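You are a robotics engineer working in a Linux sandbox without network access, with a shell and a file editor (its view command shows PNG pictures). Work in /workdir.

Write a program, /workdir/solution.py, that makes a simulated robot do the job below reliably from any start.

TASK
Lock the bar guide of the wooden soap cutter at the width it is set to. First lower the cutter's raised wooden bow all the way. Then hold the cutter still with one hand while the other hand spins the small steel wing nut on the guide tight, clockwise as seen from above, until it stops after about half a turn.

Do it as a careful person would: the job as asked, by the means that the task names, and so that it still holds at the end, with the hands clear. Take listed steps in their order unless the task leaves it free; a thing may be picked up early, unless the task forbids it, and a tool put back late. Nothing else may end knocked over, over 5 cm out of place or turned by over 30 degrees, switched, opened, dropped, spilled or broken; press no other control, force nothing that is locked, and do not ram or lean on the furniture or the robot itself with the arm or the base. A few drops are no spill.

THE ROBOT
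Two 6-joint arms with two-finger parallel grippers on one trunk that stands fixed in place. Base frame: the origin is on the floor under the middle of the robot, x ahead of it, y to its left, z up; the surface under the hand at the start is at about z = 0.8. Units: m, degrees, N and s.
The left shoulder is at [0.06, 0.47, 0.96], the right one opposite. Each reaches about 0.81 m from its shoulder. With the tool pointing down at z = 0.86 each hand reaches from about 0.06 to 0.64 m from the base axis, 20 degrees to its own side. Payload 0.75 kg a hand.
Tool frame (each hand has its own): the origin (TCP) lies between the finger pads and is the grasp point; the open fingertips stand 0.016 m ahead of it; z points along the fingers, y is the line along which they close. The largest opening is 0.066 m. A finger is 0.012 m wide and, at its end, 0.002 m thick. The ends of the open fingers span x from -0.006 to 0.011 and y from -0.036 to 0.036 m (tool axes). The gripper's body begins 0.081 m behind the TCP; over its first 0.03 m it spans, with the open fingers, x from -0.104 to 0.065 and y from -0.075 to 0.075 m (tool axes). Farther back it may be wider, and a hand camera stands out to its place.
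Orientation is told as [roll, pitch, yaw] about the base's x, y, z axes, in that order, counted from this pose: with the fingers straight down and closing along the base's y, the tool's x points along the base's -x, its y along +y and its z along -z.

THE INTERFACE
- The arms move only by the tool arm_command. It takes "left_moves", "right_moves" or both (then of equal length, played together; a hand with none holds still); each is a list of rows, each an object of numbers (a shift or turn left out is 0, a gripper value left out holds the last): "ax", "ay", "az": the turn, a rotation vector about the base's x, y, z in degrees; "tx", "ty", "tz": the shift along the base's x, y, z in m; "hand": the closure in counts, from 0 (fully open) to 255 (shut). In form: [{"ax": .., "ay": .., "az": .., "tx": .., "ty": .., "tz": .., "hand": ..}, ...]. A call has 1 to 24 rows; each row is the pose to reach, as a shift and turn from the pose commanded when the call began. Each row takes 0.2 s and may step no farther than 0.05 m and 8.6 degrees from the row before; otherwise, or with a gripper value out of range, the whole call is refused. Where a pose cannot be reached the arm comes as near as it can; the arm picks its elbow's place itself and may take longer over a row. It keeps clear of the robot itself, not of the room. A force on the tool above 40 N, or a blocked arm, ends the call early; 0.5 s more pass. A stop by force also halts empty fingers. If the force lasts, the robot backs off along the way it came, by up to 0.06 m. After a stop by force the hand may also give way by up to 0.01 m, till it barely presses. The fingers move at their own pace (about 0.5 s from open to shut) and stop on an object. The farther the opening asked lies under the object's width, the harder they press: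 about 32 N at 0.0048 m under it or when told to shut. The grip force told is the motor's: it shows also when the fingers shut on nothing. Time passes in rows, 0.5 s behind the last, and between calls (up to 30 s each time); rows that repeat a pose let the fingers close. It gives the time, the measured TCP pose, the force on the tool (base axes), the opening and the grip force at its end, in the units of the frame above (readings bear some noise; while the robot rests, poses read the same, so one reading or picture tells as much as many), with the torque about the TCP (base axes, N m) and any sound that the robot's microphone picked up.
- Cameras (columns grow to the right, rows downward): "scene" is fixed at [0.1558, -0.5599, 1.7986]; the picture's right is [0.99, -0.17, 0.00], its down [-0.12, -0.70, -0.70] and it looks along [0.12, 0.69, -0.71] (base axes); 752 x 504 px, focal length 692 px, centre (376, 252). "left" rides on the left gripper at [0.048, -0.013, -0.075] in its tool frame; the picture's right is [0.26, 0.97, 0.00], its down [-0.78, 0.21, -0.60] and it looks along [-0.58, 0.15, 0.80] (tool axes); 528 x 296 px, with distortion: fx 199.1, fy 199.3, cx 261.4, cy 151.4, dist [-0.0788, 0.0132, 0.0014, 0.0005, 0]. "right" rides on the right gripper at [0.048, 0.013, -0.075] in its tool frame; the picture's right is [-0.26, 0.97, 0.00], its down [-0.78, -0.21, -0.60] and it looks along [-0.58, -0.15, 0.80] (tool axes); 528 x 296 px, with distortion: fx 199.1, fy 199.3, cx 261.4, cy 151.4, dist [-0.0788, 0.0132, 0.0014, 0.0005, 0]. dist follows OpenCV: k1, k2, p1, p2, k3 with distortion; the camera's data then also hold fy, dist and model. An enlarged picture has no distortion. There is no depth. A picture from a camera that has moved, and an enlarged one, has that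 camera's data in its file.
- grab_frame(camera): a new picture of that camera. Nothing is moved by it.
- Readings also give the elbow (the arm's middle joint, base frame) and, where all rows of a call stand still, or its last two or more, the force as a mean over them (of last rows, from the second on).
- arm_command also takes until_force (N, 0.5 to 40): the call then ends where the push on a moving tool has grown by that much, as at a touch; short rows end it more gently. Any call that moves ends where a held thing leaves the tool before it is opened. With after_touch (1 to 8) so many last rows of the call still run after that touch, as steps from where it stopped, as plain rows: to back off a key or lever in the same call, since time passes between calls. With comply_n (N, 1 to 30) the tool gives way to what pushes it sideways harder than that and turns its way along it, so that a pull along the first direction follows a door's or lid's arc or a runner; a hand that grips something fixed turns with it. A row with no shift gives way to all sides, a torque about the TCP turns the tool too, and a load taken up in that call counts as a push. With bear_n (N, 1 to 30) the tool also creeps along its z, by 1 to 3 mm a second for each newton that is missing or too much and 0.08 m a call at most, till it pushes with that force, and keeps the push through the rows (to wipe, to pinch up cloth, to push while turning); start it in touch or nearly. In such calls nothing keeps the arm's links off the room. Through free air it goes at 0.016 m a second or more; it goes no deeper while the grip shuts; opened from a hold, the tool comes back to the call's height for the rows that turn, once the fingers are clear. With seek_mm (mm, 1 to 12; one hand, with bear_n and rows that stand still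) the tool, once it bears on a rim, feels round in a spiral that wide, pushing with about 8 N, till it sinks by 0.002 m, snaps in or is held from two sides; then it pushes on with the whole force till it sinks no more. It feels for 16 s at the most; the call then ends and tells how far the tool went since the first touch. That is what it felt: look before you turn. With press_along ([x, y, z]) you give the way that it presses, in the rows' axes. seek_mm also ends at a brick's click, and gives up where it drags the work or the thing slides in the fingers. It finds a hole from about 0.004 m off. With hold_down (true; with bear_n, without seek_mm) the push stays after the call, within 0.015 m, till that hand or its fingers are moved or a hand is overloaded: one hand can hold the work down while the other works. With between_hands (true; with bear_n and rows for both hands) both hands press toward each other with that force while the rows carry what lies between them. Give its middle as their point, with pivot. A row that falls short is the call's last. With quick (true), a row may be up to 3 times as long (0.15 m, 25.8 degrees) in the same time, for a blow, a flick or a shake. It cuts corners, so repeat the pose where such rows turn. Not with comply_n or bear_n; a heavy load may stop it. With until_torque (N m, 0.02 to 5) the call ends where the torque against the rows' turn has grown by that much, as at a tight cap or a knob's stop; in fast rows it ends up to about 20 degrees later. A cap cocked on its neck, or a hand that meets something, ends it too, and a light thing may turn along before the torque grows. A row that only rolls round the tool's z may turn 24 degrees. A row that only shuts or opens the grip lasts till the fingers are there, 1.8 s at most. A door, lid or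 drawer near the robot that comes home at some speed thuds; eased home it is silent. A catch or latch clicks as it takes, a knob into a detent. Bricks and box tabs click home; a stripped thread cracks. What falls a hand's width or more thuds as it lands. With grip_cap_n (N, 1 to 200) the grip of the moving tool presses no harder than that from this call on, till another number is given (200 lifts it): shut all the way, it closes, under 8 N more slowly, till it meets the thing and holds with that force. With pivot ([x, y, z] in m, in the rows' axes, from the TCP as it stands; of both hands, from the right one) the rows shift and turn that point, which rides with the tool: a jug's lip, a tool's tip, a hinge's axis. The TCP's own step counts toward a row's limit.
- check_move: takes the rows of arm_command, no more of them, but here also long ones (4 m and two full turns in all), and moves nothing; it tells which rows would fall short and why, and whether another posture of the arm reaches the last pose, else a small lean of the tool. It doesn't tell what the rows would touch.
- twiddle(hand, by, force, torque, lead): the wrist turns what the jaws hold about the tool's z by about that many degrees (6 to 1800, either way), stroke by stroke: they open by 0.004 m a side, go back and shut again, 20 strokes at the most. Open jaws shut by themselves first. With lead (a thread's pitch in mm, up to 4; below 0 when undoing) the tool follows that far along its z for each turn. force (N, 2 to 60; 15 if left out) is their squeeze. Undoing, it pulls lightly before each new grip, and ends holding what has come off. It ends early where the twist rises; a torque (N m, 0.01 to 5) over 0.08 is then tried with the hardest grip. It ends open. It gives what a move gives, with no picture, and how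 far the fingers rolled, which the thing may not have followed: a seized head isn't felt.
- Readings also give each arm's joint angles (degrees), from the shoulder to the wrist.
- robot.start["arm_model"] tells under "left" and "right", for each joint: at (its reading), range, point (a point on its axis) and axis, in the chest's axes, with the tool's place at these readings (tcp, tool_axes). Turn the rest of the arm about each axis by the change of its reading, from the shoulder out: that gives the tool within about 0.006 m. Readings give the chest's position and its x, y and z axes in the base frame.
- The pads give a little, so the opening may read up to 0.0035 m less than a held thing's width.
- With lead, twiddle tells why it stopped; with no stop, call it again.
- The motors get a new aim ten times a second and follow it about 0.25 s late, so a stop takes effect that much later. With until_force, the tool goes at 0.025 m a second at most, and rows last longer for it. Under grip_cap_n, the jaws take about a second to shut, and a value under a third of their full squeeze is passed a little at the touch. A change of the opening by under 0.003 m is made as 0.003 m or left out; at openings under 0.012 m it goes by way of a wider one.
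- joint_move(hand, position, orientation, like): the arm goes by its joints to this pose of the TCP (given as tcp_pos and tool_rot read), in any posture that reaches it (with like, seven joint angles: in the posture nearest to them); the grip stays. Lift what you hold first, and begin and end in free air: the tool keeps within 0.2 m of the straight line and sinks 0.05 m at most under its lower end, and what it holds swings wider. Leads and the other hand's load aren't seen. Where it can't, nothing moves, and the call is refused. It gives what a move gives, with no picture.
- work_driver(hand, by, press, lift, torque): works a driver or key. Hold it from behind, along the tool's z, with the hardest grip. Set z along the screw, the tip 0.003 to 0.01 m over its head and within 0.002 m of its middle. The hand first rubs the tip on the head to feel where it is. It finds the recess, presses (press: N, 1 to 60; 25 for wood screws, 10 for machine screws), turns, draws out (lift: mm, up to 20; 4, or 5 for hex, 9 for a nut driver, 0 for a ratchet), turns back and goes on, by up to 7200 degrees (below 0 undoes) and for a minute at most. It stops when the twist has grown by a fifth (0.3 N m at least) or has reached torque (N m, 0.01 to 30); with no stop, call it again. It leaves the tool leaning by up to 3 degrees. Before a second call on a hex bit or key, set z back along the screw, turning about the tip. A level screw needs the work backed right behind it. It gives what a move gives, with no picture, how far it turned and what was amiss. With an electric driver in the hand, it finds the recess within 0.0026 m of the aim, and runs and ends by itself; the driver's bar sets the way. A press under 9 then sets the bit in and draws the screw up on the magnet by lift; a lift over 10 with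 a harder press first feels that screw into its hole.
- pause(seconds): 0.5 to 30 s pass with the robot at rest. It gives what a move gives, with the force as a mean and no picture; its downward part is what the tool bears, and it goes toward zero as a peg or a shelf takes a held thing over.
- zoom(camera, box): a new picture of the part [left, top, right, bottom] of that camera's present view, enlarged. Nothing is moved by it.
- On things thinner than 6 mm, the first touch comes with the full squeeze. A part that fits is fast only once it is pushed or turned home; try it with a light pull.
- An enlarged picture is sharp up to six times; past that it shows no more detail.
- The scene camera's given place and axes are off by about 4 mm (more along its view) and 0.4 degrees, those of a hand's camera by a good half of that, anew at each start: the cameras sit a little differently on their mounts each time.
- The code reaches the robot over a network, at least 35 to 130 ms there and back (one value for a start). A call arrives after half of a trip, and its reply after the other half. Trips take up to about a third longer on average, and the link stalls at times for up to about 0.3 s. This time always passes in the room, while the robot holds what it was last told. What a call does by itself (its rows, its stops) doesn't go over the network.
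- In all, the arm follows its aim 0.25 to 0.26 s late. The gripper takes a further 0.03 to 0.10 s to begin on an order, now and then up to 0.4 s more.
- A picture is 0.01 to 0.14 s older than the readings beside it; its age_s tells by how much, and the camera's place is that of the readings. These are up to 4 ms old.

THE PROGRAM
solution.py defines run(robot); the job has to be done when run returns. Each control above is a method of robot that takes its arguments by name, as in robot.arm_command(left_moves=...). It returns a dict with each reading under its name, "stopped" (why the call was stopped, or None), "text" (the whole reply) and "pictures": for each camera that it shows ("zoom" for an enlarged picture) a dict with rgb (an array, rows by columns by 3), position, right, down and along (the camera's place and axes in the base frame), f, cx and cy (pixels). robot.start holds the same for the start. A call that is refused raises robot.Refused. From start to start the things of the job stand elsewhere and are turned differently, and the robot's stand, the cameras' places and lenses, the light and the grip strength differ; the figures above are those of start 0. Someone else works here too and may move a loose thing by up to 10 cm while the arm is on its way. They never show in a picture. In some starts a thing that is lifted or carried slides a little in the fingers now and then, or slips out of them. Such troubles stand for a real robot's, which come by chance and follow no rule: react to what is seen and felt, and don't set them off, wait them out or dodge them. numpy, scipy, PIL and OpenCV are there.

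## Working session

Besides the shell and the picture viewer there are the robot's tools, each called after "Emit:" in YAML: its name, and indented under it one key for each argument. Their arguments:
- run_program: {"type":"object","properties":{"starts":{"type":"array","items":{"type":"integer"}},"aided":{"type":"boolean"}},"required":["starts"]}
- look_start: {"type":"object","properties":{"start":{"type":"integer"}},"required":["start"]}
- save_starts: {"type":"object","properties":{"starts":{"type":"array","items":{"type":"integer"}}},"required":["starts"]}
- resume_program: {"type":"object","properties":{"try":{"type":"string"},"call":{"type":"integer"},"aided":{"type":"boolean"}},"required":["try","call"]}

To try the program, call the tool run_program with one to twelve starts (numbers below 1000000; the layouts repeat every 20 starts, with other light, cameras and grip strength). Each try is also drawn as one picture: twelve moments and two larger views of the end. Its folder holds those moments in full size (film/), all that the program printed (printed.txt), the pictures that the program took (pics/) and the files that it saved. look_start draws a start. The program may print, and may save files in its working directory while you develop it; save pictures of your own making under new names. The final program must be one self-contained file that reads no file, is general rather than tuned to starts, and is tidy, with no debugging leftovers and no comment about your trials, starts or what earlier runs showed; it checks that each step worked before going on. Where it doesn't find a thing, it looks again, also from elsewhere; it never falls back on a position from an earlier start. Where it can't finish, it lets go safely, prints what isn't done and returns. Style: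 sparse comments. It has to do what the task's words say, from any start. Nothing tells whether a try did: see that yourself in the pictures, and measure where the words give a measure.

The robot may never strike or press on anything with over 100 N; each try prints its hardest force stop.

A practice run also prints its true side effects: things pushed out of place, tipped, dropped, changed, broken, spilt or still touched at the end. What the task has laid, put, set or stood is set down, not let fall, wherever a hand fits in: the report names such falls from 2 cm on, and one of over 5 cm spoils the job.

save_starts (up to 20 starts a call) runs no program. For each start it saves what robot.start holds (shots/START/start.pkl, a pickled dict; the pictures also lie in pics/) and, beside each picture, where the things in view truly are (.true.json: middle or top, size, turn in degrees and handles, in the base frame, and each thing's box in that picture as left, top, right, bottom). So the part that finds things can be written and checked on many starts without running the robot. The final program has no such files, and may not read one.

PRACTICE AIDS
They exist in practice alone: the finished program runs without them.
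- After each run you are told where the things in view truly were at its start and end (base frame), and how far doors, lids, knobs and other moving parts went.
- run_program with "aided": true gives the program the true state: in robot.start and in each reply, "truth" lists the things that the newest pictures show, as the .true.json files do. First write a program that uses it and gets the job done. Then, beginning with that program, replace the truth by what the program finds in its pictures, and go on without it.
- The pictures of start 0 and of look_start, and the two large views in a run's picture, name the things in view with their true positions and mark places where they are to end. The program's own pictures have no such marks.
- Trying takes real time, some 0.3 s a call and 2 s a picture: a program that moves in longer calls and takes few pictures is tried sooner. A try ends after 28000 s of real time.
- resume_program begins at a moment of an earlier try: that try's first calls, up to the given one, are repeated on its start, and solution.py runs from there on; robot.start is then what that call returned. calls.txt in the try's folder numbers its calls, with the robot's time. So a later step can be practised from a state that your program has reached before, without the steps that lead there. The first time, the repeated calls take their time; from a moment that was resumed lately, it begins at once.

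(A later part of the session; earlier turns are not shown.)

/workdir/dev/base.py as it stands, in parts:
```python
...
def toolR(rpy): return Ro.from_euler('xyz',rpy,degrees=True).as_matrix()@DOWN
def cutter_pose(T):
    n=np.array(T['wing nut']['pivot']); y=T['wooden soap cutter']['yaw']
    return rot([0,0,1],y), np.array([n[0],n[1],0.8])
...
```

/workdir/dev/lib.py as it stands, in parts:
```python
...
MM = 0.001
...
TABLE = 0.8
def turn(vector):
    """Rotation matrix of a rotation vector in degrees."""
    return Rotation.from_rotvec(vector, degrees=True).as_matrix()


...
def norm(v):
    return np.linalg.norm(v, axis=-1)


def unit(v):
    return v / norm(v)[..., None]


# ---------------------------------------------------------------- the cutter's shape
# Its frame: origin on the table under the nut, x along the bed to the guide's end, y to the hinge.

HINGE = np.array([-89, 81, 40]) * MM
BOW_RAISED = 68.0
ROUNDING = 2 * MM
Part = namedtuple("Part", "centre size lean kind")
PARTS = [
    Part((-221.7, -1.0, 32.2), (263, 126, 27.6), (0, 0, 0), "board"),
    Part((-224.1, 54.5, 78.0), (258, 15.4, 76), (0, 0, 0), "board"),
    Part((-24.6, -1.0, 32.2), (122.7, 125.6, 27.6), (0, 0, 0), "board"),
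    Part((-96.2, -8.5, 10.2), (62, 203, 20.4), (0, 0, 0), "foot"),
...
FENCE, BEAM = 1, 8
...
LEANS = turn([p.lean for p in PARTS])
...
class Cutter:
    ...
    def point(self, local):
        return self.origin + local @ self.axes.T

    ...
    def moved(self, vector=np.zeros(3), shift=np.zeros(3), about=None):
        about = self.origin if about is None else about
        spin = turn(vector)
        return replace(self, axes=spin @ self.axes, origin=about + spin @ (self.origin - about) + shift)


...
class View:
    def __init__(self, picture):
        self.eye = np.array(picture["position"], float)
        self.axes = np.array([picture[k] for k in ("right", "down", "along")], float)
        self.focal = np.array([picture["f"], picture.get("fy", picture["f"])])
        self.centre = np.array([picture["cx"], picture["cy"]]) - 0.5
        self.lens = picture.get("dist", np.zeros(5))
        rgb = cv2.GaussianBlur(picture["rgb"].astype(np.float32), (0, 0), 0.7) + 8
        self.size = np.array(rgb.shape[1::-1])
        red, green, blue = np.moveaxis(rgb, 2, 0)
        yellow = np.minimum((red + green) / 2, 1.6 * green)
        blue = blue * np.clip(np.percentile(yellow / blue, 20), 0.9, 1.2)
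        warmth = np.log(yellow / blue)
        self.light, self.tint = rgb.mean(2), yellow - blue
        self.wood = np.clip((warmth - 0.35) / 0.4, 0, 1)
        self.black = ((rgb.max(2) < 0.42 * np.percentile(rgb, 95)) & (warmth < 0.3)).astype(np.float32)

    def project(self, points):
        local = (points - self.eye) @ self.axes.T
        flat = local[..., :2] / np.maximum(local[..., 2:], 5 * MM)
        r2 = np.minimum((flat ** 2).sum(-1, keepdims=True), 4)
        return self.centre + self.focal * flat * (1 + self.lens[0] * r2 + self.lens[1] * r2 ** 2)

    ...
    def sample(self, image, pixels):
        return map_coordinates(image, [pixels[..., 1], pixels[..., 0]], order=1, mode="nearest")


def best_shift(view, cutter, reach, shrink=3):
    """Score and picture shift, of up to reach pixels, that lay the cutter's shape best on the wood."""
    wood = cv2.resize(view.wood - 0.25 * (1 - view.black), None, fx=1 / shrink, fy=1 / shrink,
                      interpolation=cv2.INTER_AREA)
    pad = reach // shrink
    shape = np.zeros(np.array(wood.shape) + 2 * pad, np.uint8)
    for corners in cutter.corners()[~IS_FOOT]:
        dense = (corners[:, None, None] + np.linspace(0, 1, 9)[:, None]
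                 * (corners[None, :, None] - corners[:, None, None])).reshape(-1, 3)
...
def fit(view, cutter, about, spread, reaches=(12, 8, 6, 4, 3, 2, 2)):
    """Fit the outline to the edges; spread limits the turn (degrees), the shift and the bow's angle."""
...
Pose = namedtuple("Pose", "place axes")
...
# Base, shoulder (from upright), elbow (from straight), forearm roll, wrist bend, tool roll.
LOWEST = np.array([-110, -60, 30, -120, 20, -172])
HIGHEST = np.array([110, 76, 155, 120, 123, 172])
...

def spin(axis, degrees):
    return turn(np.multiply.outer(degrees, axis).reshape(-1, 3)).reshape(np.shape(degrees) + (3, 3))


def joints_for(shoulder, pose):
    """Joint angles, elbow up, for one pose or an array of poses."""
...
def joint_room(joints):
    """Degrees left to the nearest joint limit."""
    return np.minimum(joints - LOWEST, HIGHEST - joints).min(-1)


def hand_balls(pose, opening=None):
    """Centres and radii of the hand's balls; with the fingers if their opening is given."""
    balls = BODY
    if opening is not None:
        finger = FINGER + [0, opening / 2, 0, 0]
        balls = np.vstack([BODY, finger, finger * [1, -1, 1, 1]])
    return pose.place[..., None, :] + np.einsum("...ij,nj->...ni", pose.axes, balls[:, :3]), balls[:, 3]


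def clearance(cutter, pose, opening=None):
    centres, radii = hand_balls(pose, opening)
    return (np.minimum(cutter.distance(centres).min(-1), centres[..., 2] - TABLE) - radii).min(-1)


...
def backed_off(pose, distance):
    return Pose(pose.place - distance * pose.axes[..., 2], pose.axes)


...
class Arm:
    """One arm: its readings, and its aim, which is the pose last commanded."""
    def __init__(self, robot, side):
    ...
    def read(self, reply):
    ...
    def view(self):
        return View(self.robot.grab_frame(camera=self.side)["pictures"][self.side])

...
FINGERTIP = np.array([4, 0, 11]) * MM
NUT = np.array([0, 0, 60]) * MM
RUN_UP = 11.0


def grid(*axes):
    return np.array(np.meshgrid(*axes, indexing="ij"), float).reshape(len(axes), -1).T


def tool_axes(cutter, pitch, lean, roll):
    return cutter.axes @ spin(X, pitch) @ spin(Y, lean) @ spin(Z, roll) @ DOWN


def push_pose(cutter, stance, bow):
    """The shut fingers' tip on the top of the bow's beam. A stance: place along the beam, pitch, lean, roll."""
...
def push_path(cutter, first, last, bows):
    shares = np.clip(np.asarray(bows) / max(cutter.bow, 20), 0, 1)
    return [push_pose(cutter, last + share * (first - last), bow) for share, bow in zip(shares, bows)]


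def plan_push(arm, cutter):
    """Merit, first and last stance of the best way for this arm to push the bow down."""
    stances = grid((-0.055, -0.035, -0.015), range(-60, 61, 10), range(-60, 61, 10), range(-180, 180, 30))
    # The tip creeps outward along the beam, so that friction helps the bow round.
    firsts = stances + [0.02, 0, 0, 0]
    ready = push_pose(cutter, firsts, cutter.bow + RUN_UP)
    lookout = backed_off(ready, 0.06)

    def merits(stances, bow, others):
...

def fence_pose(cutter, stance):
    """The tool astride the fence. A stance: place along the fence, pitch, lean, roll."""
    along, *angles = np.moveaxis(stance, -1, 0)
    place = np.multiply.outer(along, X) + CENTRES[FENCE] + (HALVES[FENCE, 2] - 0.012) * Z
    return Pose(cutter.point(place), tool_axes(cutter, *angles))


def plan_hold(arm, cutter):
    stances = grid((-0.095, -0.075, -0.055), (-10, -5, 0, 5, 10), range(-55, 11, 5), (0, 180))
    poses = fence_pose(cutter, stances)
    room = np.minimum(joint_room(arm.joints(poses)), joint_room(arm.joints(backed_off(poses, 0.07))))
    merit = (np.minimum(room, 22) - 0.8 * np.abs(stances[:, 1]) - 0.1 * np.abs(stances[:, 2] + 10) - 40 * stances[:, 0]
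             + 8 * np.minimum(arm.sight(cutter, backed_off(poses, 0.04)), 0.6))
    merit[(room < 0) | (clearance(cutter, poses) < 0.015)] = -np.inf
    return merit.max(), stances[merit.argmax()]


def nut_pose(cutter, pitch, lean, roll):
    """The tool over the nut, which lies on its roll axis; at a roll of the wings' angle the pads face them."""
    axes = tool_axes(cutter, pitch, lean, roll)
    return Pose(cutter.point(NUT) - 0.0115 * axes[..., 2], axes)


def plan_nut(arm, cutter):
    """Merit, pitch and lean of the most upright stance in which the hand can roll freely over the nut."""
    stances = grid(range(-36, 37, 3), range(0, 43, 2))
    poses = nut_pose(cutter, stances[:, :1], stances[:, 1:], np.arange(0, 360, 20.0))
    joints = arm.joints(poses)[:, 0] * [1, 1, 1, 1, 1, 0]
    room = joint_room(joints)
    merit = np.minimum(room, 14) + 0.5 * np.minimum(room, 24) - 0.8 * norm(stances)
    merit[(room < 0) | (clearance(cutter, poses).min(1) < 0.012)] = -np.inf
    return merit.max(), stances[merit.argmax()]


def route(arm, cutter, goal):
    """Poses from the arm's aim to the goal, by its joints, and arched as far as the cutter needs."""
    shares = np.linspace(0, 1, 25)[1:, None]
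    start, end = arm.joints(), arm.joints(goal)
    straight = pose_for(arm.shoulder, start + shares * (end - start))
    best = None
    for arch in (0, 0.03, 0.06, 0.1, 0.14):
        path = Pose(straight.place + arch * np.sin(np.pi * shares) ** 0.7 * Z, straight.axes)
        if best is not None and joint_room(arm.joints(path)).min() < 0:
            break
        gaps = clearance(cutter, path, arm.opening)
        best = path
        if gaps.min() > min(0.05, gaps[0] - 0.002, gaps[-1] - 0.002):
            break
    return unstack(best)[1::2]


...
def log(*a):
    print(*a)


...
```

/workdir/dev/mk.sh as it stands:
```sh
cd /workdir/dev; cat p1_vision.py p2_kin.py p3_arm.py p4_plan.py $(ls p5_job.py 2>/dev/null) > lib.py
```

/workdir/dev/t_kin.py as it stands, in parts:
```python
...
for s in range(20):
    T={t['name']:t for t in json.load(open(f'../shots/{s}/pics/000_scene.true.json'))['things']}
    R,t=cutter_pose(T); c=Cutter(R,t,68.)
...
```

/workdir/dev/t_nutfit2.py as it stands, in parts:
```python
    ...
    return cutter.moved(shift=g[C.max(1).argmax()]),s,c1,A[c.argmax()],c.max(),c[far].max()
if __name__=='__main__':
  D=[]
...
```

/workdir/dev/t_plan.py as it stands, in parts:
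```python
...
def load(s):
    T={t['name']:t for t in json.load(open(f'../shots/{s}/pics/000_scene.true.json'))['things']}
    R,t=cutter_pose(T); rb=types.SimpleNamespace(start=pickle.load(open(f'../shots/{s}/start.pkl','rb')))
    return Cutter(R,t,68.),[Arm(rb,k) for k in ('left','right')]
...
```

View /tmp/m.png

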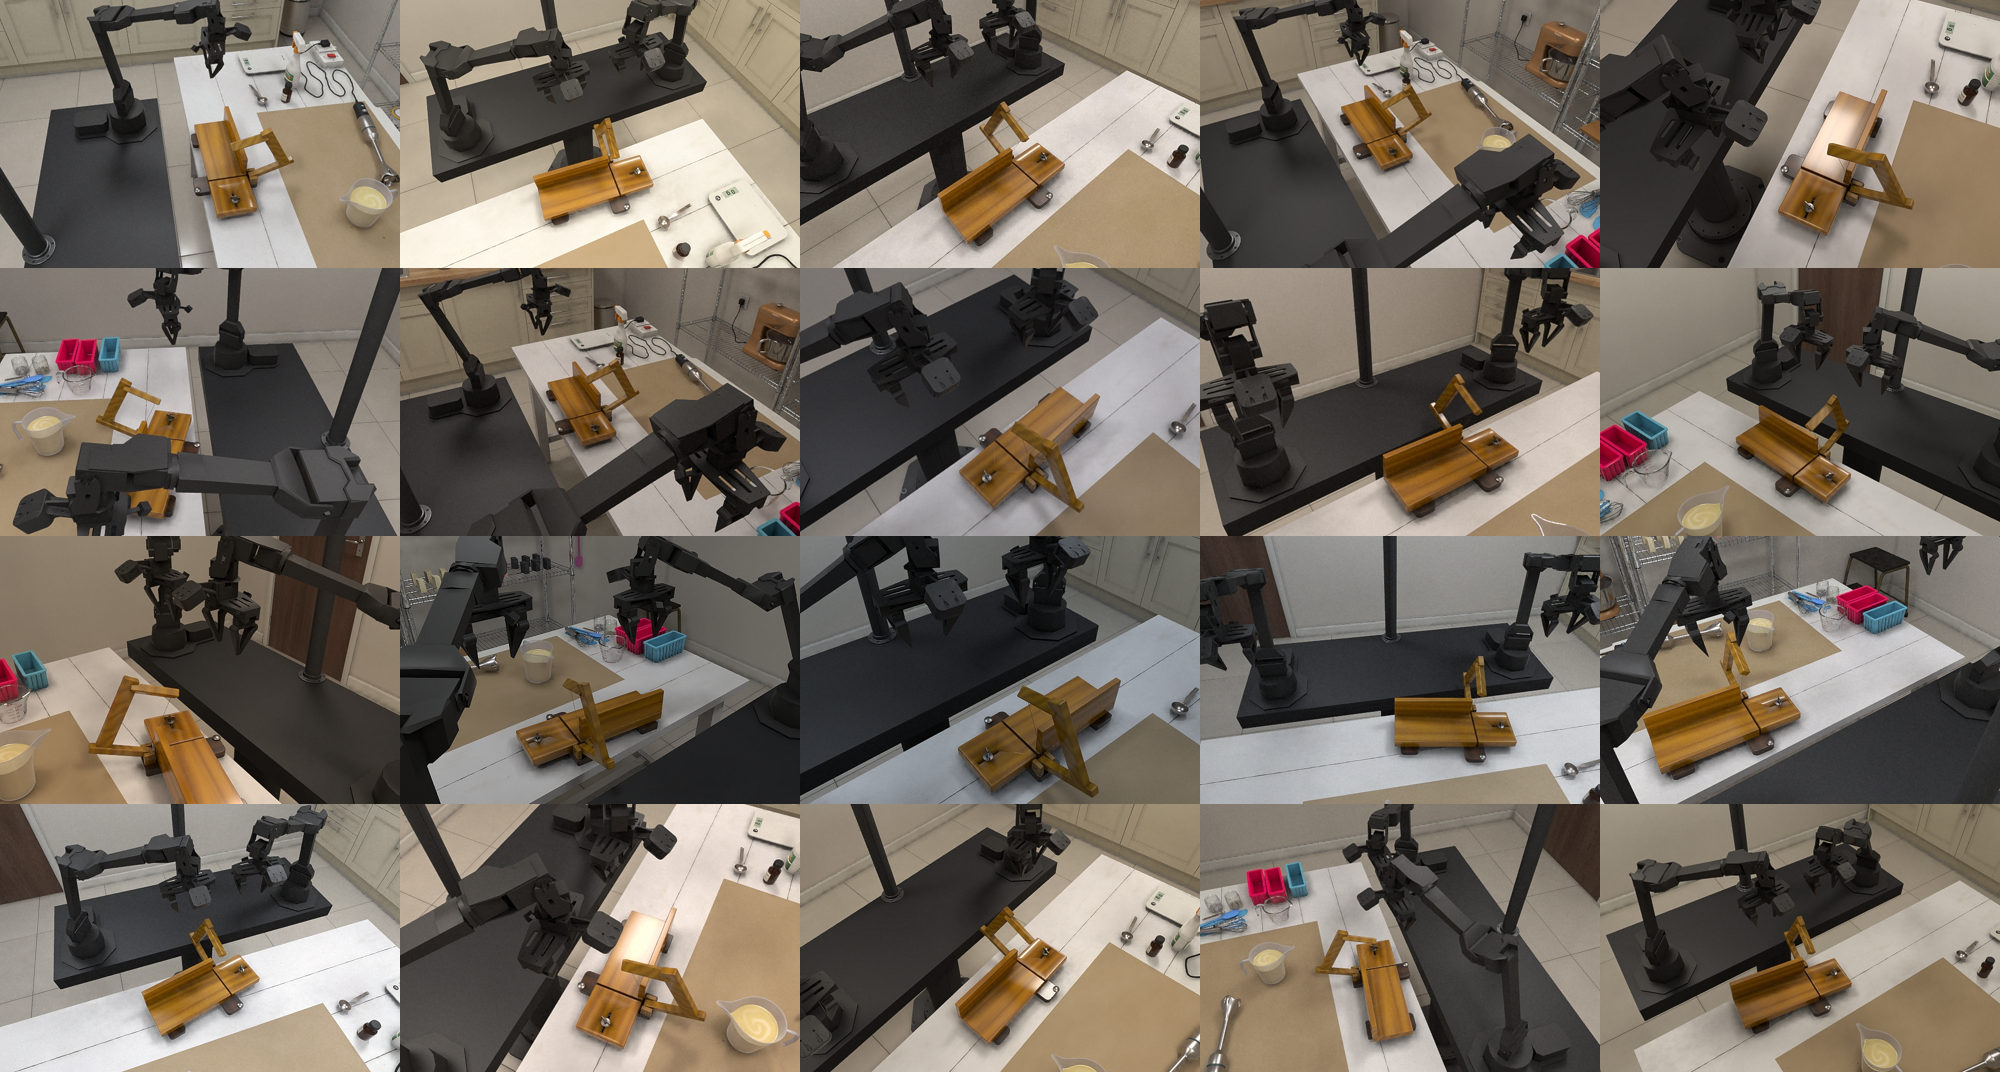

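```bash
cd /workdir/dev; python - <<'EOF'
import re
s=open('p1_vision.py').read()
s=s.replace('''def unit(v):
    return v / norm(v)[..., None]
''','''def unit(v):
    return v / norm(v)[..., None]


def spin(axis, degrees):
    return turn(np.multiply.outer(degrees, axis).reshape(-1, 3)).reshape(np.shape(degrees) + (3, 3))


def grid(*axes):
    return np.array(np.meshgrid(*axes, indexing="ij"), float).reshape(len(axes), -1).T


def centred(angle, period):
    return (angle + period / 2) % period - period / 2
''')
s=s.replace('''BOW_RAISED = 68.0
''','''NUT = np.array([0, 0, 57]) * MM
BOW_RAISED = 68.0
''')
s=s.replace('''    def __init__(self, picture):
        self.eye = np.array(picture["position"], float)
''','''    def __init__(self, picture, correction=0.0):
        self.eye = np.array(picture["position"], float) + correction
''')
s=s.replace('''        warmth = np.log(yellow / blue)
        self.light, self.tint = rgb.mean(2), yellow - blue
        self.wood = np.clip((warmth - 0.35) / 0.4, 0, 1)
        self.black = ((rgb.max(2) < 0.42 * np.percentile(rgb, 95)) & (warmth < 0.3)).astype(np.float32)
''','''        self.light, self.tint = rgb.mean(2), yellow - blue
        self.shade, self.warmth = np.log(self.light), np.log(yellow / blue)
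        self.wood = np.clip((self.warmth - 0.35) / 0.4, 0, 1)
        self.black = ((rgb.max(2) < 0.42 * np.percentile(rgb, 95)) & (self.warmth < 0.3)).astype(np.float32)
''')
s=s.replace('''order=1, mode="nearest")


def best_shift''','''order=1, mode="nearest")

    def contrast(self, points, along, gap):
        """The step in shade and in warmth across lines through the points, from their right to their left."""
        pixels = self.project(points)
        left = gap * unit((self.project(points + 0.1 * MM * along) - pixels)[..., ::-1] * [1, -1] + 1e-9)
        return np.stack([self.sample(image, pixels + left) - self.sample(image, pixels - left)
                         for image in (self.shade, self.warmth)], -1)


def best_shift''')
s+='''

def ring(radius, height, count):
    """Points and directions of a level circle about the nut's axis."""
    spokes = spin(Z, np.linspace(0, 360, count, endpoint=False)) @ X
    return (radius * spokes + height * Z) * MM, np.cross(Z, spokes)


def rod(start, end, eye, count):
    """Points and directions of both sides of a wing's rounded rim."""
    points = np.linspace(start, end, count, axis=-2) * MM
    along = np.broadcast_to(unit(end - start)[..., None, :], points.shape)
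    side = 1.4 * MM * unit(np.cross(along, points - eye))
    return join([(points + side, along), (points - side, along)])


def join(lines):
    return [np.concatenate(column, -2) for column in zip(*lines)]


def fit_nut(view, cutter):
    """The cutter shifted so that its nut fits a close picture, the wings' angle, and how well they fit."""
    def scores(lines, shifts):
        steps = view.contrast(cutter.point(lines[0]) + shifts[..., None, :], lines[1] @ cutter.axes.T, 1.5)
        return np.tanh(2.5 * norm(steps)).mean(-1)

    sight = np.array([*view.axes[:2], unit(cutter.point(NUT) - view.eye)]) * MM
    washer_hub_stud = join([ring(11, 47.5, 36), ring(5, 56.7, 8), ring(2.6, 67.5, 8)])
    for aside, deep in ((np.linspace(-7, 7, 47), (-4, 0, 4)), (np.linspace(-0.3, 0.3, 5), range(-3, 4))):
        shifts = grid(aside, aside, deep) @ sight
        fits = scores(washer_hub_stud, shifts)
        cutter = cutter.moved(shift=shifts[fits.argmax()])
    angles = np.arange(0, 180, 1.5)
    eye = (view.eye - cutter.origin) @ cutter.axes
    lines = [[np.broadcast_to(v, angles.shape + v.shape) for v in ring(2.6, 67.5, 12)]]
    for wing in (spin(Z, angles) @ X, -spin(Z, angles) @ X):
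        lines += [rod(4 * wing + 63 * Z, 12.5 * wing + 63 * Z, eye, 9), rod(13 * wing + 52 * Z, 13 * wing + 61 * Z, eye, 4)]
    aside = np.linspace(-1.8, 1.8, 13)
    wing_fits = scores(join(lines), (grid(aside, aside, [0]) @ sight)[:, None]).max(0)
    return cutter, angles[wing_fits.argmax()], min(fits.max(), wing_fits.max())


def mount_error(view, tool, opening):
    """How far a hand's camera sits from its given place, in the tool's axes, by the outline of the open fingers."""
    corners = np.array([(11.8, 6, 1), (8.4, 0.2, 16), (-1.6, 0.1, 16), (-3.6, 0, 1)]) * MM + opening / 2 * Y
    lines = []
    for finger in (corners, corners[::-1] * [1, -1, 1]):
        for start, end in zip(finger, finger[1:]):
            lines.append((start + np.linspace(0.1, 0.9, 8)[:, None] * (end - start), np.tile(unit(end - start), (8, 1))))
    points, along = (v @ tool.axes.T for v in join(lines))
    error = np.zeros(3)
    for reach, count in ((7, 15), (1, 9)):
        errors = error + grid(*[np.linspace(-reach, reach, count)] * 3) * MM
        steps = view.contrast(tool.place + points - (errors @ tool.axes.T)[:, None], along, 1.0)
        fits = np.tanh(2 * steps[..., 0]).mean(-1)
        error = errors[fits.argmax()]
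    return error if fits.max() > 0.55 else np.zeros(3)
'''
open('p1_vision.py','w').write(s)
s=open('p2_kin.py').read()
s=s.replace('''def spin(axis, degrees):
    return turn(np.multiply.outer(degrees, axis).reshape(-1, 3)).reshape(np.shape(degrees) + (3, 3))


''','')
open('p2_kin.py','w').write(s)
s=open('p4_plan.py').read()
s=s.replace('''NUT = np.array([0, 0, 60]) * MM
''','').replace('''def grid(*axes):
    return np.array(np.meshgrid(*axes, indexing="ij"), float).reshape(len(axes), -1).T


''','')
open('p4_plan.py','w').write(s)
EOF
sh mk.sh; cat > t5.py <<'EOF'
from lib import *
import pickle
from base import toolR
np.set_printoptions(precision=1,suppress=True,linewidth=170)
E=[]
for s in range(0,60,2):
  for side in ('left','right'):
    d=pickle.load(open(f'../shots/{s}/start.pkl','rb'))
    E.append(mount_error(View(d['pictures'][side]),Pose(np.array(d[side+'_tcp_pos']),toolR(d[side+'_tool_rot'])),d[side+'_grip_width']))
E=np.array(E)*1000; print(E.mean(0),E.std(0),(norm(E)==0).sum(), abs(E).max(0))
R=[]
for f in ('011_start6','011_start2','011_start13'):
    for pic,z,c,now,pose,op in pickle.load(open(f'../runs/{f}/nuts.pkl','rb')):
        c2,a,q=fit_nut(View(z),c); R.append([centred(a-70.5-now,180),q*100,*((c2.origin-c.origin)@c.axes*1000)])
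print(np.array(R).T)
EOF
python t5.py
```

```text
[0. 0. 0.] [0. 0. 0.] 60 [0. 0. 0.]
[[ 3.   0.2  0.2 -0.7 -5.2 -1.4 -3.  -1.2 -1.2 -1.1 -1.1 -0.5 -0.5  1.5  0.  -2.9 -2.9 -0.3 -0.3 -0.7  0.8  0. ]
 [64.8 66.7 65.8 56.2 56.  55.1 56.6 63.7 64.3 62.6 64.  59.9 60.8 60.6 61.1 70.6 57.2 55.9 70.3 74.  62.6 65.3]
 [-0.4  0.9  0.6 -0.3  0.3  3.8 -1.3  0.4 -0.3 -0.8  0.1 -0.8 -0.8  3.3 -0.7  4.3 -0.9 -1.  -0.1 -1.4 -0.7  0.9]
 [-0.1  0.9  0.2 -0.6  0.7 -4.3 -3.6 -0.3 -0.5 -1.4 -0.8 -3.7 -0.7 -1.1 -0.3 -0.5  0.3 -0.7  0.2 -0.9 -0.8 -1.1]
 [ 0.4  1.2  1.   1.5  0.4  4.2  0.   1.3  0.8  0.7 -0.7 -0.2  0.7  1.   0.4  0.   0.9 -0.1 -0.1 -1.5  0.4  0. ]]
```

```bash
cd /workdir/dev; sed -i 's/for finger in (corners, corners\[::-1\] \* \[1, -1, 1\]):/for finger in (corners[::-1], corners * [1, -1, 1]):/' p1_vision.py; sh mk.sh; python t5.py | head -1; grep -h "closeup\|reach\|gripped\|rolled\|nut plan" ../runs/011_start6/printed.txt | head -70
```

```text
[-0.1  0.3 -0.6] [1.9 1.8 2.4] 0 [5.  5.8 5.5]
reach 0.035 [  7.26  -5.65 -27.16] [-0.54  5.74 -3.04] [ 3.1 -0.2  6.7]
reach 0 [ 14.56   3.17 -35.58] [ 2.48 -1.86 -0.91] [ 2.1 -0.4  3.2]
reach 0 [ 2.51  1.01 -0.44] [ 0.11 -0.15 -0.31] [0.3 1.1 1.7]
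reach 0 [0.03 0.44 1.06] [ 0.08 -0.03  0.09] [1.1 0.6 2.1]
nut plan right -4.321423345334125 [15. 28.] 250.5
reach 0.025 [-15.58   7.08 -20.92] [-1.37  3.28 -2.06] [-10.2 -17.3  -0.4]
closeup 180.0
reach 0 [ -5.3    8.66 -14.99] [ 0.03 -0.15 -0.76] [-2.6 -4.7  1.9]
reach 0 [ 1.15  1.34 -3.01] [-0.16  0.09 -0.13] [-6.  -6.6  1.7]
reach 0 [ 1.68  0.93 -2.62] [-0.01 -0.6  -0.05] [-1.5 -0.4  6.2]
reach 0 [ 0.29  0.92 -2.08] [-0.1  -0.03  0.02] [-1.9 -0.4  6.3]
reach 0 [ 0.32  1.1  -1.98] [-0.07 -0.27  0.25] [-2.1  0.   7.6]
gripped t 93.4 f [ -9.3 -14.    6.5] tq [ 0.18 -0.17  0.05] w 14.5 g 8.2  cutter b -0.0  wooden s -91.0 [0.371, 0.269, 0.858] wing nut 181.7  
rolled 74 [ 0.2 -2.  -0.5] t 97.2 f [-1.8 -1.7 11.8] tq [-0.61  0.21  0.14] w 10.2 g 12.1  cutter b -0.0  wooden s -91.0 [0.372, 0.27, 0.858] wing nut 114.2  
closeup 109.3
nut plan right -4.321423345334125 [15. 28.] 198.038928204767
reach 0.025 [-3.49  3.83  7.73] [-1.02  3.32 -1.77] [ -9.8 -18.7  -0.9]
closeup 109.3
reach 0 [ -9.92   8.27 -16.67] [-0.13  0.49 -0.56] [-2.2 -4.1 -2.1]
reach 0 [ 1.23  0.94 -4.82] [-0.35 -0.51  0.24] [-5.3 -9.9  0.3]
reach 0 [ 2.39  2.37 -2.61] [-0.1  -0.42 -0.36] [-2.3 -0.2  2.6]
reach 0 [-0.15  0.68 -2.16] [0.41 0.13 0.06] [ -8.7 -11.8   1.9]
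reach 0 [-0.06  0.92 -2.39] [-0.2  -0.18  0.08] [-7.2 -9.8  5.8]
gripped t 128.2 f [-12.3 -16.9   3.7] tq [ 0.26 -0.14  0.02] w 12.6 g 9.1  cutter b -0.0  wooden s -91.0 [0.373, 0.27, 0.858] wing nut 105.0  
rolled 75 [ 3.2 -1.5 -0.6] t 132.2 f [ -7.1 -10.    3.1] tq [ 0.21 -0.17  0.05] w 10.6 g 12.9  cutter b -0.0  wooden s -91.0 [0.373, 0.27, 0.858] wing nut 74.1  
closeup 75.7
nut plan right -4.321423345334125 [15. 28.] 145.52447500269628
reach 0.025 [-3.37  5.2  14.9 ] [-1.04  3.9  -1.7 ] [ -6.5 -12.2  -4. ]
closeup 75.7
reach 0 [-12.23   7.06  -8.51] [ 0.47  0.74 -0.22] [ 2.9  5.4 -5.5]
reach 0 [  2.28  -0.39 -18.89] [-0.75 -1.2  -0.14] [ -7.3 -13.3  -0.5]
reach 0 [ 0.6   1.26 -0.72] [-0.04 -0.15  0.03] [-11.9 -18.1  -2.2]
reach 0 [1.62 0.41 0.77] [-0.11 -0.04 -0.32] [ 9.7 19.7  4.9]
reach 0 [-1.65  0.3   3.09] [ 0.22  0.22 -0.1 ] [4.1 8.9 1.9]
gripped t 163.1 f [-2.9 -4.6  2.7] tq [ 0.21 -0.13 -0.02] w 17.6 g 5.1  cutter b -0.0  wooden s -91.0 [0.373, 0.269, 0.858] wing nut 76.2  
rolled 41 [1.2 0.4 2.7] t 165.7 f [ 7.9 13.9  3.8] tq [-0.66  0.18 -0.01] w 12.2 g 10.5 stopped in row 8 (right hand): the held thing left the tool; the commanded pose is now the measured one cutter b -0.0  wooden s -91.0 [0.373, 0.269, 0.858] wing nut 45.1  
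closeup 46.4
```

```bash
cd /workdir/runs; grep -h "stopped" */printed.txt | sed 's/.*\(stopped in.*one\).*/\1/' | sort | uniq -c; grep -h "closeup\|reach\|gripped\|rolled\|nut plan\|holding" 011_start13/printed.txt | tail -22; cat 011_start13/calls.txt | tail -12 | cut -c1-250; grep -h "scene o" */printed.txt | awk '{print $(NF-2),$NF}' | sort -n | head -12
```

```text
      1 dict_keys(['stopped', 'text', 'time', 'left_tcp_pos', 'left_tool_rot', 'left_wrist_force', 'left_torque', 'left_grip_width', 'left_grasp_force', 'left_joint angles', 'left_elbow', 'right_tcp_pos', 'right_tool_rot', 'right_wrist_force', 'right_torque', 'right_grip_width', 'right_grasp_force', 'right_joint angles', 'right_elbow', "left joints allow a turn about the tool's z of", 'chest position', 'chest axes', 'truth', 'pictures']) dict_keys([])
      1 dict_keys(['stopped', 'text', 'time', 'left_tcp_pos', 'left_tool_rot', 'left_wrist_force', 'left_torque', 'left_grip_width', 'left_grasp_force', 'left_joint angles', 'left_elbow', 'right_tcp_pos', 'right_tool_rot', 'right_wrist_force', 'right_torque', 'right_grip_width', 'right_grasp_force', 'right_joint angles', 'right_elbow', "right joints allow a turn about the tool's z of", 'chest position', 'chest axes', 'truth', 'pictures']) dict_keys([])
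      6 dict_keys(['stopped', 'text', 'time', 'left_tcp_pos', 'left_tool_rot', 'left_wrist_force', 'left_torque', 'left_grip_width', 'left_grasp_force', 'left_joint angles', 'left_elbow', 'right_tcp_pos', 'right_tool_rot', 'right_wrist_force', 'right_torque', 'right_grip_width', 'right_grasp_force', 'right_joint angles', 'right_elbow', 'chest position', 'chest axes', 'truth', 'pictures', 'arm_model'])
      2 stopped in row 12 (left hand): the torque grew by the amount asked; the commanded pose is now the measured one
      1 stopped in row 3 (right hand): the held thing left the tool; the commanded pose is now the measured one
      3 stopped in row 4 (right hand): the held thing left the tool; the commanded pose is now the measured one
      1 stopped in row 8 (right hand): the held thing left the tool; the commanded pose is now the measured one
      1 {'stopped': None, 'text': 'left hand would fall short: row 1 (row 1: the arm is stretched; short by 0.206 m and 0.0 degrees; no clear posture reaches the last pose from here)', 'left hand would fall short': 'row 1 (row 1: the arm is stretched; short by 0.206 m and 0.0 degrees; no clear posture reaches the last pose from here)', 'truth': [{'name': 'cutter bow', 'centre': [0.27, 0.0, 0.948], 'handles': [[0.277, 0.007, 1.02]], 'moves': 'turns', 'axis': [-0.07, -1.0, 0.0], 'pivot': [0.311, -0.006, 0.84], 'now': 68.0, 'shut_open': [0.0, 68.0]}, {'name': 'wooden soap cutter', 'centre': [0.395, -0.082, 0.858], 'size': [0.393, 0.211, 0.116], 'yaw': 86.0, 'tilt': 0, 'foot_top_z': [0.8, 0.916]}, {'name': 'wing nut', 'centre': [0.399, 0.077, 0.854], 'handles': [[0.399, 0.077, 0.86]], 'moves': 'turns', 'axis': [0.0, 0.0, 1.0], 'pivot': [0.399, 0.077, 0.846], 'now': 180.0, 'shut_open': [0.0, 360.0]}, {'name': 'plastic funnel jug', 'centre':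 [0.741, -0.083, 0.86], 'size': [0.193, 0.107, 0.12], 'yaw': 2.0, 'tilt': 0, 'foot_top_z': [0.8, 0.92], 'handles': [[0.831, -0.08, 0.88]]}, {'name': 'kraft paper sheet', 'centre': [0.786, 0.056, 0.8], 'corners': [[1.011, -0.323, 0.8], [1.021, 0.427, 0.8], [0.561, 0.434, 0.8], [0.551, -0.316, 0.8]], 'top_z': 0.8, 'own_corners': [[0.561, 0.434, 0.8], [0.551, -0.316, 0.8], [1.011, -0.323, 0.8], [1.021, 0.427, 0.8]], 'lies_open': 1.0}], 'pictures': {}}
      1 {'stopped': None, 'text': 'right hand would fall short: row 1 (row 1: the arm is stretched; short by 0.239 m and 0.0 degrees; no clear posture reaches the last pose from here)', 'right hand would fall short': 'row 1 (row 1: the arm is stretched; short by 0.239 m and 0.0 degrees; no clear posture reaches the last pose from here)', 'truth': [{'name': 'cutter bow', 'centre': [0.503, 0.069, 0.949], 'handles': [[0.497, 0.062, 1.02]], 'moves': 'turns', 'axis': [-0.08, 1.0, 0.0], 'pivot': [0.462, 0.069, 0.84], 'now': 67.9, 'shut_open': [0.0, 68.0]}, {'name': 'wooden soap cutter', 'centre': [0.367, 0.131, 0.858], 'size': [0.393, 0.211, 0.116], 'yaw': -85.0, 'tilt': 0, 'foot_top_z': [0.8, 0.916]}, {'name': 'wing nut', 'centre': [0.388, -0.026, 0.854], 'handles': [[0.388, -0.026, 0.86]], 'moves': 'turns', 'axis': [0.0, 0.0, 1.0], 'pivot': [0.388, -0.026, 0.846], 'now': 180.0, 'shut_open': [0.0, 360.0]}, {'name': 'kraft paper sheet', 'centre': [0.786, 0.055, 0.8], 'corners': [[1.011, -0.323, 0.8], [1.021, 0.427, 0.8], [0.561, 0.434, 0.8], [0.551, -0.316, 0.8]], 'top_z': 0.8, 'own_corners': [[0.561, 0.434, 0.8], [0.551, -0.316, 0.8], [1.011, -0.323, 0.8], [1.021, 0.427, 0.8]], 'lies_open': 1.0}], 'pictures': {}}
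closeup 73.8
nut plan left 19.6 [0. 8.] -34.695273802376875
reach 0.025 [ 1.45  6.84 -5.93] [-1.64  1.29  0.23] [-11.7   6.1  -1.4]
closeup 73.8
reach 0 [ -1.14  -0.75 -16.37] [-1.65  0.67  0.01] [ 1.5 -1.3 -6. ]
reach 0 [ 0.86  1.35 -5.14] [ 0.62 -0.36  0.2 ] [-5.7  2.7 -3.6]
reach 0 [-0.33  1.68 -1.84] [ 0.27 -0.03 -0.32] [-5.9  4.1 -0.7]
reach 0 [ 0.35 -0.23  0.11] [-0.18 -0.13  0.24] [-3.   1.2  1.8]
gripped t 135.8 f [ 1.1 -0.9  3.5] tq [ 0.23  0.28 -0.14] w 9.7 g 14.1  cutter b -0.0  wooden s 80.0 [0.358, 0.121, 0.858] wing nut 73.8  
rolled 74 [-0.4  0.3 -0.2] t 140.3 f [ 3.1 -0.7  1.6] tq [0.01 0.15 0.13] w 10.1 g 10.0  cutter b -0.0  wooden s 80.0 [0.358, 0.121, 0.858] wing nut 14.2  
closeup 14.2
nut plan left 19.6 [0. 8.] -86.82851184837843
reach 0.025 [ 1.09  7.68 -5.94] [-2.9   1.6  -0.19] [-12.5   6.6  -2.3]
closeup 14.2
reach 0 [ -1.62   0.69 -16.66] [-1.44  0.34  0.11] [-0.5 -0.4 -7.4]
reach 0 [ 1.43 -0.18 -5.07] [ 0.55 -0.19  0.23] [-2.9  0.7 -1.5]
reach 0 [-0.78  0.98 -1.09] [ 0.09 -0.21 -0.05] [ 1.2 -0.2  0.6]
reach 0 [ 2.29  1.33 -0.58] [ 0.45 -0.07  0.03] [ 0.9 -0.8  3.4]
reach 0 [-1.96 -0.76  1.47] [-0.53  0.02  0.16] [-4.4  1.  -1.7]
gripped t 168.7 f [ 2.4 -0.2  0. ] tq [0.06 0.16 0.04] w 10.3 g 9.3  cutter b -0.0  wooden s 80.0 [0.358, 0.121, 0.858] wing nut 14.2  
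rolled 60 [ 0.9 -2.5  0.7] t 173.0 f [ 2.6 -1.8  2.5] tq [0.27 0.25 0.03] w 14.5 g 10.1 stopped in row 12 (left hand): the torque grew by the amount asked; the commanded pose is now the measured one cutter b -0.0  wooden s 80.0 [0.358, 0.122, 0.858] wing nut -0.0  
closeup -0.0
114 159.7 s grab_frame
115 163.0 s arm_command
116 163.3 s grab_frame
117 166.7 s arm_command
118 168.7 s arm_command
119 168.7 s grab_frame
120 173.0 s arm_command
121 173.1 s grab_frame
122 174.3 s arm_command
123 175.0 s arm_command
124 175.1 s grab_frame
125 175.2 s zoom
0.59 239
0.66 330
0.69 345
0.72 289
0.72 356
0.73 330
0.73 367
0.73 373
0.74 297
0.74 345
0.77 401
0.77 402
```

```bash
cd /workdir/dev; python - <<'EOF'
s=open('p2_kin.py').read()
s=s.replace("LOWEST = np.array([-110, -60, 30, -120, 20, -172])","LOWEST = np.array([-110, -60, 18, -120, 20, -172])")
s=s.replace('''def hand_balls(''','''def ease(joints):
    """Like joint_room, but wary of a stretched elbow, at which the joints' friction reads as a large force."""
    return np.minimum(joint_room(joints), joints[..., 2] - 30)


def hand_balls(''')
s=s.replace('''def clearance(cutter, pose, opening=None):
''','''def lowest_point(pose):
    centres, radii = hand_balls(pose)
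    return (centres[..., 2] - radii).min(-1)


def clearance(cutter, pose, opening=None):
''')
open('p2_kin.py','w').write(s)
s=open('p4_plan.py').read()
a=s.index('def plan_push'); b=s.index('def fence_pose')
s=s[:a]+'''def plan_push(arm, cutter, along):
    """Merit, first and last stance of the best way for this arm to push the bow down at this place."""
    lasts = grid([along], range(-70, 71, 10), range(-70, 71, 10), range(-180, 180, 30))
    # The tip creeps outward along the beam, so that friction helps the bow round.
    firsts = lasts + [0.02, 0, 0, 0]
    ready = push_pose(cutter, firsts, cutter.bow + RUN_UP)
    lookout = backed_off(ready, LOOKOUT)

    def merits(bow, pose, *others):
        face = cutter.axes @ turn(-bow * X) @ LEANS[BEAM]
        across, _, outward = np.moveaxis(pose.axes[..., 2] @ face, -1, 0)
        skew = np.degrees(np.arctan2(np.maximum(outward + 0.26, 0), np.abs(across)))
        joints = np.array([arm.joints(p) for p in (pose, *others)])
        free = (joint_room(joints).min(0) > 0) & (clearance(replace(cutter, bow=bow), pose) > 0.03)
        free &= lowest_point(pose) > CLUTTER
        return np.where(free, np.minimum(ease(joints).min(0), 22) - 0.15 * skew, -np.inf)

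    early = merits(cutter.bow, push_pose(cutter, firsts, cutter.bow), ready, lookout)
    early += 12 * np.minimum(arm.sight(cutter, lookout), 0.6)
    early[(clearance(cutter, ready, 0) < 0.015) | (lowest_point(ready) < CLUTTER)] = -np.inf
    late = merits(0, push_pose(cutter, lasts, 0)) - 0.02 * np.abs(lasts[:, 1:3]).sum(1) - 100 * along
    first, last = grid(np.argsort(-early)[:200], np.argsort(-late)[:1000]).astype(int).T
    merit = early[first] + late[last] - 0.04 * norm(lasts[last] - lasts[first])
    best = np.argsort(-merit)[:1500]
    merit, first, last = merit[best], firsts[first[best]], lasts[last[best]]
    bows = np.linspace(cutter.bow, 0, 6)
    path = push_path(cutter, first, last, bows)
    merit += 0.5 * np.min([merits(bow, pose) for bow, pose in zip(bows[1:], path[1:])], 0)
    merit[np.abs(np.diff([arm.joints(pose) for pose in path], axis=0)).max((0, 2)) > 40] = -np.inf
    return merit.max(), first[merit.argmax()], last[merit.argmax()]


'''+s[b:]
s=s.replace("RUN_UP = 11.0\n","RUN_UP = 11.0\nLOOKOUT = 0.06\nCLUTTER = TABLE + 0.135\n")
a=s.index('def plan_hold'); b=s.index('def route')
s=s[:a]+'''def plan_hold(arm, cutter):
    stances = grid((-0.095, -0.075, -0.055, -0.035), range(-15, 16, 5), range(-55, 11, 5), (0, 180))
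    poses = fence_pose(cutter, stances)
    joints = np.array([arm.joints(poses), arm.joints(backed_off(poses, LOOKOUT))])
    merit = (np.minimum(ease(joints).min(0), 22) - 0.8 * np.abs(stances[:, 1]) - 0.1 * np.abs(stances[:, 2] + 10)
             - 40 * stances[:, 0] + 8 * np.minimum(arm.sight(cutter, backed_off(poses, 0.04)), 0.6))
    merit[(joint_room(joints).min(0) < 0) | (clearance(cutter, poses) < 0.015)] = -np.inf
    return merit.max(), stances[merit.argmax()]


def nut_pose(cutter, pitch, lean, roll):
    """The tool over the nut, which lies on its roll axis; at a roll of the wings' angle the pads face them."""
    axes = tool_axes(cutter, pitch, lean, roll)
    slant = norm(np.cross(axes[..., 2], cutter.axes[:, 2]))
    return Pose(cutter.point(NUT + np.multiply.outer(0.006 * slant, Z)) - 0.0115 * axes[..., 2], axes)


def plan_nut(arm, cutter):
    """Merit, pitch and lean of the most upright stance in which the hand can roll freely over the nut."""
    stances = grid(range(-36, 37, 3), range(0, 43, 2))
    poses = nut_pose(cutter, stances[:, :1], stances[:, 1:], np.arange(0, 360, 20.0))
    joints = np.array([arm.joints(poses), arm.joints(backed_off(poses, LOOKOUT))])[:, :, 0] * [1, 1, 1, 1, 1, 0]
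    merit = np.minimum(ease(joints[0]), 14) + 0.5 * np.minimum(ease(joints).min(0), 24) - 0.8 * norm(stances)
    merit[(joint_room(joints).min(0) < 0) | (clearance(cutter, poses).min(1) < 0.012)] = -np.inf
    return merit.max(), stances[merit.argmax()]


'''+s[b:]
open('p4_plan.py','w').write(s)
EOF
sh mk.sh; cat > t_plan.py <<'EOF'
from lib import *
import pickle,json,time,types,sys
from base import cutter_pose
np.set_printoptions(precision=3,suppress=True,linewidth=170)
def load(s):
    T={t['name']:t for t in json.load(open(f'../shots/{s}/pics/000_scene.true.json'))['things']}
    R,t=cutter_pose(T); rb=types.SimpleNamespace(start=pickle.load(open(f'../shots/{s}/start.pkl','rb')))
    return Cutter(R,t,68.),[Arm(rb,k) for k in ('left','right')]
def plans(c,arms):
    (m,f,l),a=max(((plan_push(a,c,al),a) for a in arms for al in (-0.06,-0.035,-0.01)),key=lambda p:p[0][0])
    h,t=arms if c.axes[1,0]<0 else arms[::-1]; c0=replace(c,bow=0)
    return m,f,l,a,plan_hold(h,c0),plan_nut(t,c0),h,t,c0
if __name__=='__main__':
  for s in range(20):
    c,arms=load(s); t0=time.time()
    m,f,l,a,(mh,sh),(mn,sn),h,t,c0=plans(c,arms)
    room=[round(float(ease(a.joints(p)))) for p in push_path(c,f,l,(79,68,34,0))]
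    lk=backed_off(push_pose(c,f[None],79),0.06)
    print(s,c.origin[:2],round(np.degrees(np.arctan2(c.axes[1,0],c.axes[0,0]))),a.side,round(m,1),f,l,room,a.sight(c,lk),'| hold',round(mh),sh,'| nut',round(mn),sn,t.joints(nut_pose(c0,*sn,70.5)).round(),round(time.time()-t0,1))
EOF
python t_plan.py
```

```text
0 [0.369 0.06 ] -89 left 67.1 [  -0.04   10.    -30.   -150.  ] [  -0.06    0.    -30.   -150.  ] [24, 31, 26, 23] [0.637] | hold 30 [ -0.095   0.    -10.      0.   ] | nut 8 [ 9. 16.] [59. 57. 47.  1. 58. 76.] 3.9
1 [0.46  0.083] 85 right 66.8 [ -0.04 -40.   -20.   120.  ] [ -0.06 -40.   -20.   120.  ] [31, 33, 29, 22] [0.713] | hold 30 [ -0.095   0.    -15.      0.   ] | nut 17 [-3. 10.] [-42.  51.  55.  -7.  65. 166.] 3.5
2 [0.511 0.089] 89 left 59.4 [ -0.015   0.     40.    -90.   ] [ -0.035 -30.     60.    -90.   ] [25, 30, 23, 20] [0.787] | hold 30 [ -0.095   0.    -15.      0.   ] | nut 12 [-9. 12.] [-39.  54.  51.  -5.  61. 164.] 3.6
3 [0.373 0.092] -90 left 67.2 [  -0.04    0.    -50.   -180.  ] [  -0.06    0.    -50.   -180.  ] [27, 35, 40, 27] [0.675] | hold 30 [ -0.095   0.    -10.      0.   ] | nut 1 [15. 24.] [61. 57. 49. -1. 46. 78.] 3.6
4 [ 0.455 -0.111] -93 right 39.2 [-0.04 50.   70.   60.  ] [ -0.06 -10.    60.    60.  ] [7, 20, 22, 27] [0.113] | hold 30 [ -0.095   0.    -20.      0.   ] | nut 20 [0. 8.] [40. 48. 60.  6. 66. 60.] 3.7
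5 [ 0.309 -0.134] -105 right 67.4 [  -0.04    0.     30.   -120.  ] [  -0.06    0.     20.   -120.  ] [24, 29, 40, 34] [0.787] | hold 30 [ -0.095   0.    -10.      0.   ] | nut 20 [0. 8.] [52. 27. 96.  4. 49. 84.] 3.6
6 [0.374 0.109] -92 left 67.2 [  -0.04    0.    -50.   -180.  ] [  -0.06    0.    -50.   -180.  ] [25, 34, 44, 31] [0.675] | hold 30 [ -0.095   0.    -10.      0.   ] | nut -3 [15. 28.] [61. 58. 48.  0. 43. 79.] 3.7
7 [ 0.386 -0.03 ] -86 left 64.9 [  -0.04   10.    -60.   -150.  ] [  -0.06  -10.    -40.   -150.  ] [26, 29, 28, 23] [0.6] | hold 30 [ -0.095   0.    -10.      0.   ] | nut 19 [3. 8.] [52. 49. 58.  3. 64. 66.] 4.0
8 [0.338 0.146] 87 left 67.8 [ -0.04   0.    20.   -90.  ] [ -0.06   0.    20.   -90.  ] [38, 42, 42, 29] [0.9] | hold 30 [ -0.095   0.    -15.      0.   ] | nut 20 [0. 8.] [-46.  30.  92.  -7.  53. 160.] 4.0
9 [0.399 0.077] 86 right 67.4 [  -0.04  -10.    -30.   -150.  ] [  -0.06  -10.    -30.   -150.  ] [24, 27, 34, 22] [0.8] | hold 30 [ -0.095   0.    -15.      0.   ] | nut 20 [0. 8.] [-47.  46.  65.  -7.  64. 159.] 3.9
10 [ 0.311 -0.042] -104 right 66.8 [-0.04  0.   50.   30.  ] [-0.06  0.   30.   30.  ] [25, 23, 26, 26] [0.725] | hold 30 [ -0.095   0.    -10.      0.   ] | nut 20 [0. 8.] [59. 40. 75.  3. 57. 91.] 3.8
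11 [0.409 0.16 ] 82 left 67.6 [ -0.04 -20.    10.   -30.  ] [ -0.06 -20.    10.   -30.  ] [38, 40, 42, 28] [0.8] | hold 30 [ -0.095   0.    -15.      0.   ] | nut 20 [0. 8.] [-39.  37.  80.  -8.  59. 173.] 4.1
12 [ 0.391 -0.008] -89 left 65.0 [  -0.04   10.    -60.   -150.  ] [  -0.06  -10.    -50.   -150.  ] [22, 31, 32, 26] [0.6] | hold 30 [ -0.095   0.    -10.      0.   ] | nut 17 [ 6. 10.] [54. 51. 55.  1. 62. 71.] 3.9
13 [0.377 0.278] 80 left 68.2 [  -0.04    0.      0.   -150.  ] [  -0.06    0.      0.   -150.  ] [45, 42, 38, 33] [0.887] | hold 30 [ -0.095   0.    -15.      0.   ] | nut 20 [0. 8.] [ -27.   23.  103.  -10.   52. -172.] 4.1
14 [0.35  0.041] -94 left 66.7 [  -0.04    0.    -50.   -150.  ] [  -0.06    0.    -50.   -150.  ] [22, 31, 38, 24] [0.65] | hold 30 [ -0.095   0.    -10.      0.   ] | nut 13 [ 6. 14.] [60. 53. 53.  1. 59. 83.] 4.1
15 [0.365 0.052] 102 right 67.4 [  -0.04  -20.    -20.   -150.  ] [  -0.06  -20.    -20.   -150.  ] [27, 29, 36, 25] [0.85] | hold 30 [ -0.095   0.    -15.      0.   ] | nut 20 [0. 8.] [-52.  44.  68.  -4.  61. 137.] 3.8
16 [ 0.377 -0.168] -87 right 65.7 [ -0.04   0.    70.   -60.  ] [ -0.06   0.    60.   -60.  ] [22, 30, 36, 24] [0.738] | hold 30 [ -0.095   0.    -10.      0.   ] | nut 20 [0. 8.] [41. 32. 89.  8. 55. 53.] 3.6
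17 [0.427 0.159] 89 left 67.6 [ -0.04 -30.     0.   -30.  ] [ -0.06 -30.     0.   -30.  ] [27, 32, 35, 23] [0.775] | hold 30 [ -0.095   0.    -15.      0.   ] | nut 20 [0. 8.] [-37.  39.  77.  -7.  60. 167.] 3.6
18 [ 0.322 -0.056] -95 right 66.1 [  -0.04    0.     60.   -120.  ] [  -0.06    0.     30.   -120.  ] [22, 26, 25, 27] [0.688] | hold 30 [ -0.095   0.    -10.      0.   ] | nut 20 [0. 8.] [56. 39. 76.  5. 57. 78.] 3.7
19 [0.414 0.014] 81 right 67.6 [  -0.04  -20.    -10.   -150.  ] [  -0.06  -20.    -10.   -150.  ] [22, 28, 34, 27] [0.938] | hold 30 [ -0.095   0.    -15.      0.   ] | nut 14 [-6. 12.] [-50.  53.  53.  -6.  62. 161.] 3.5
```

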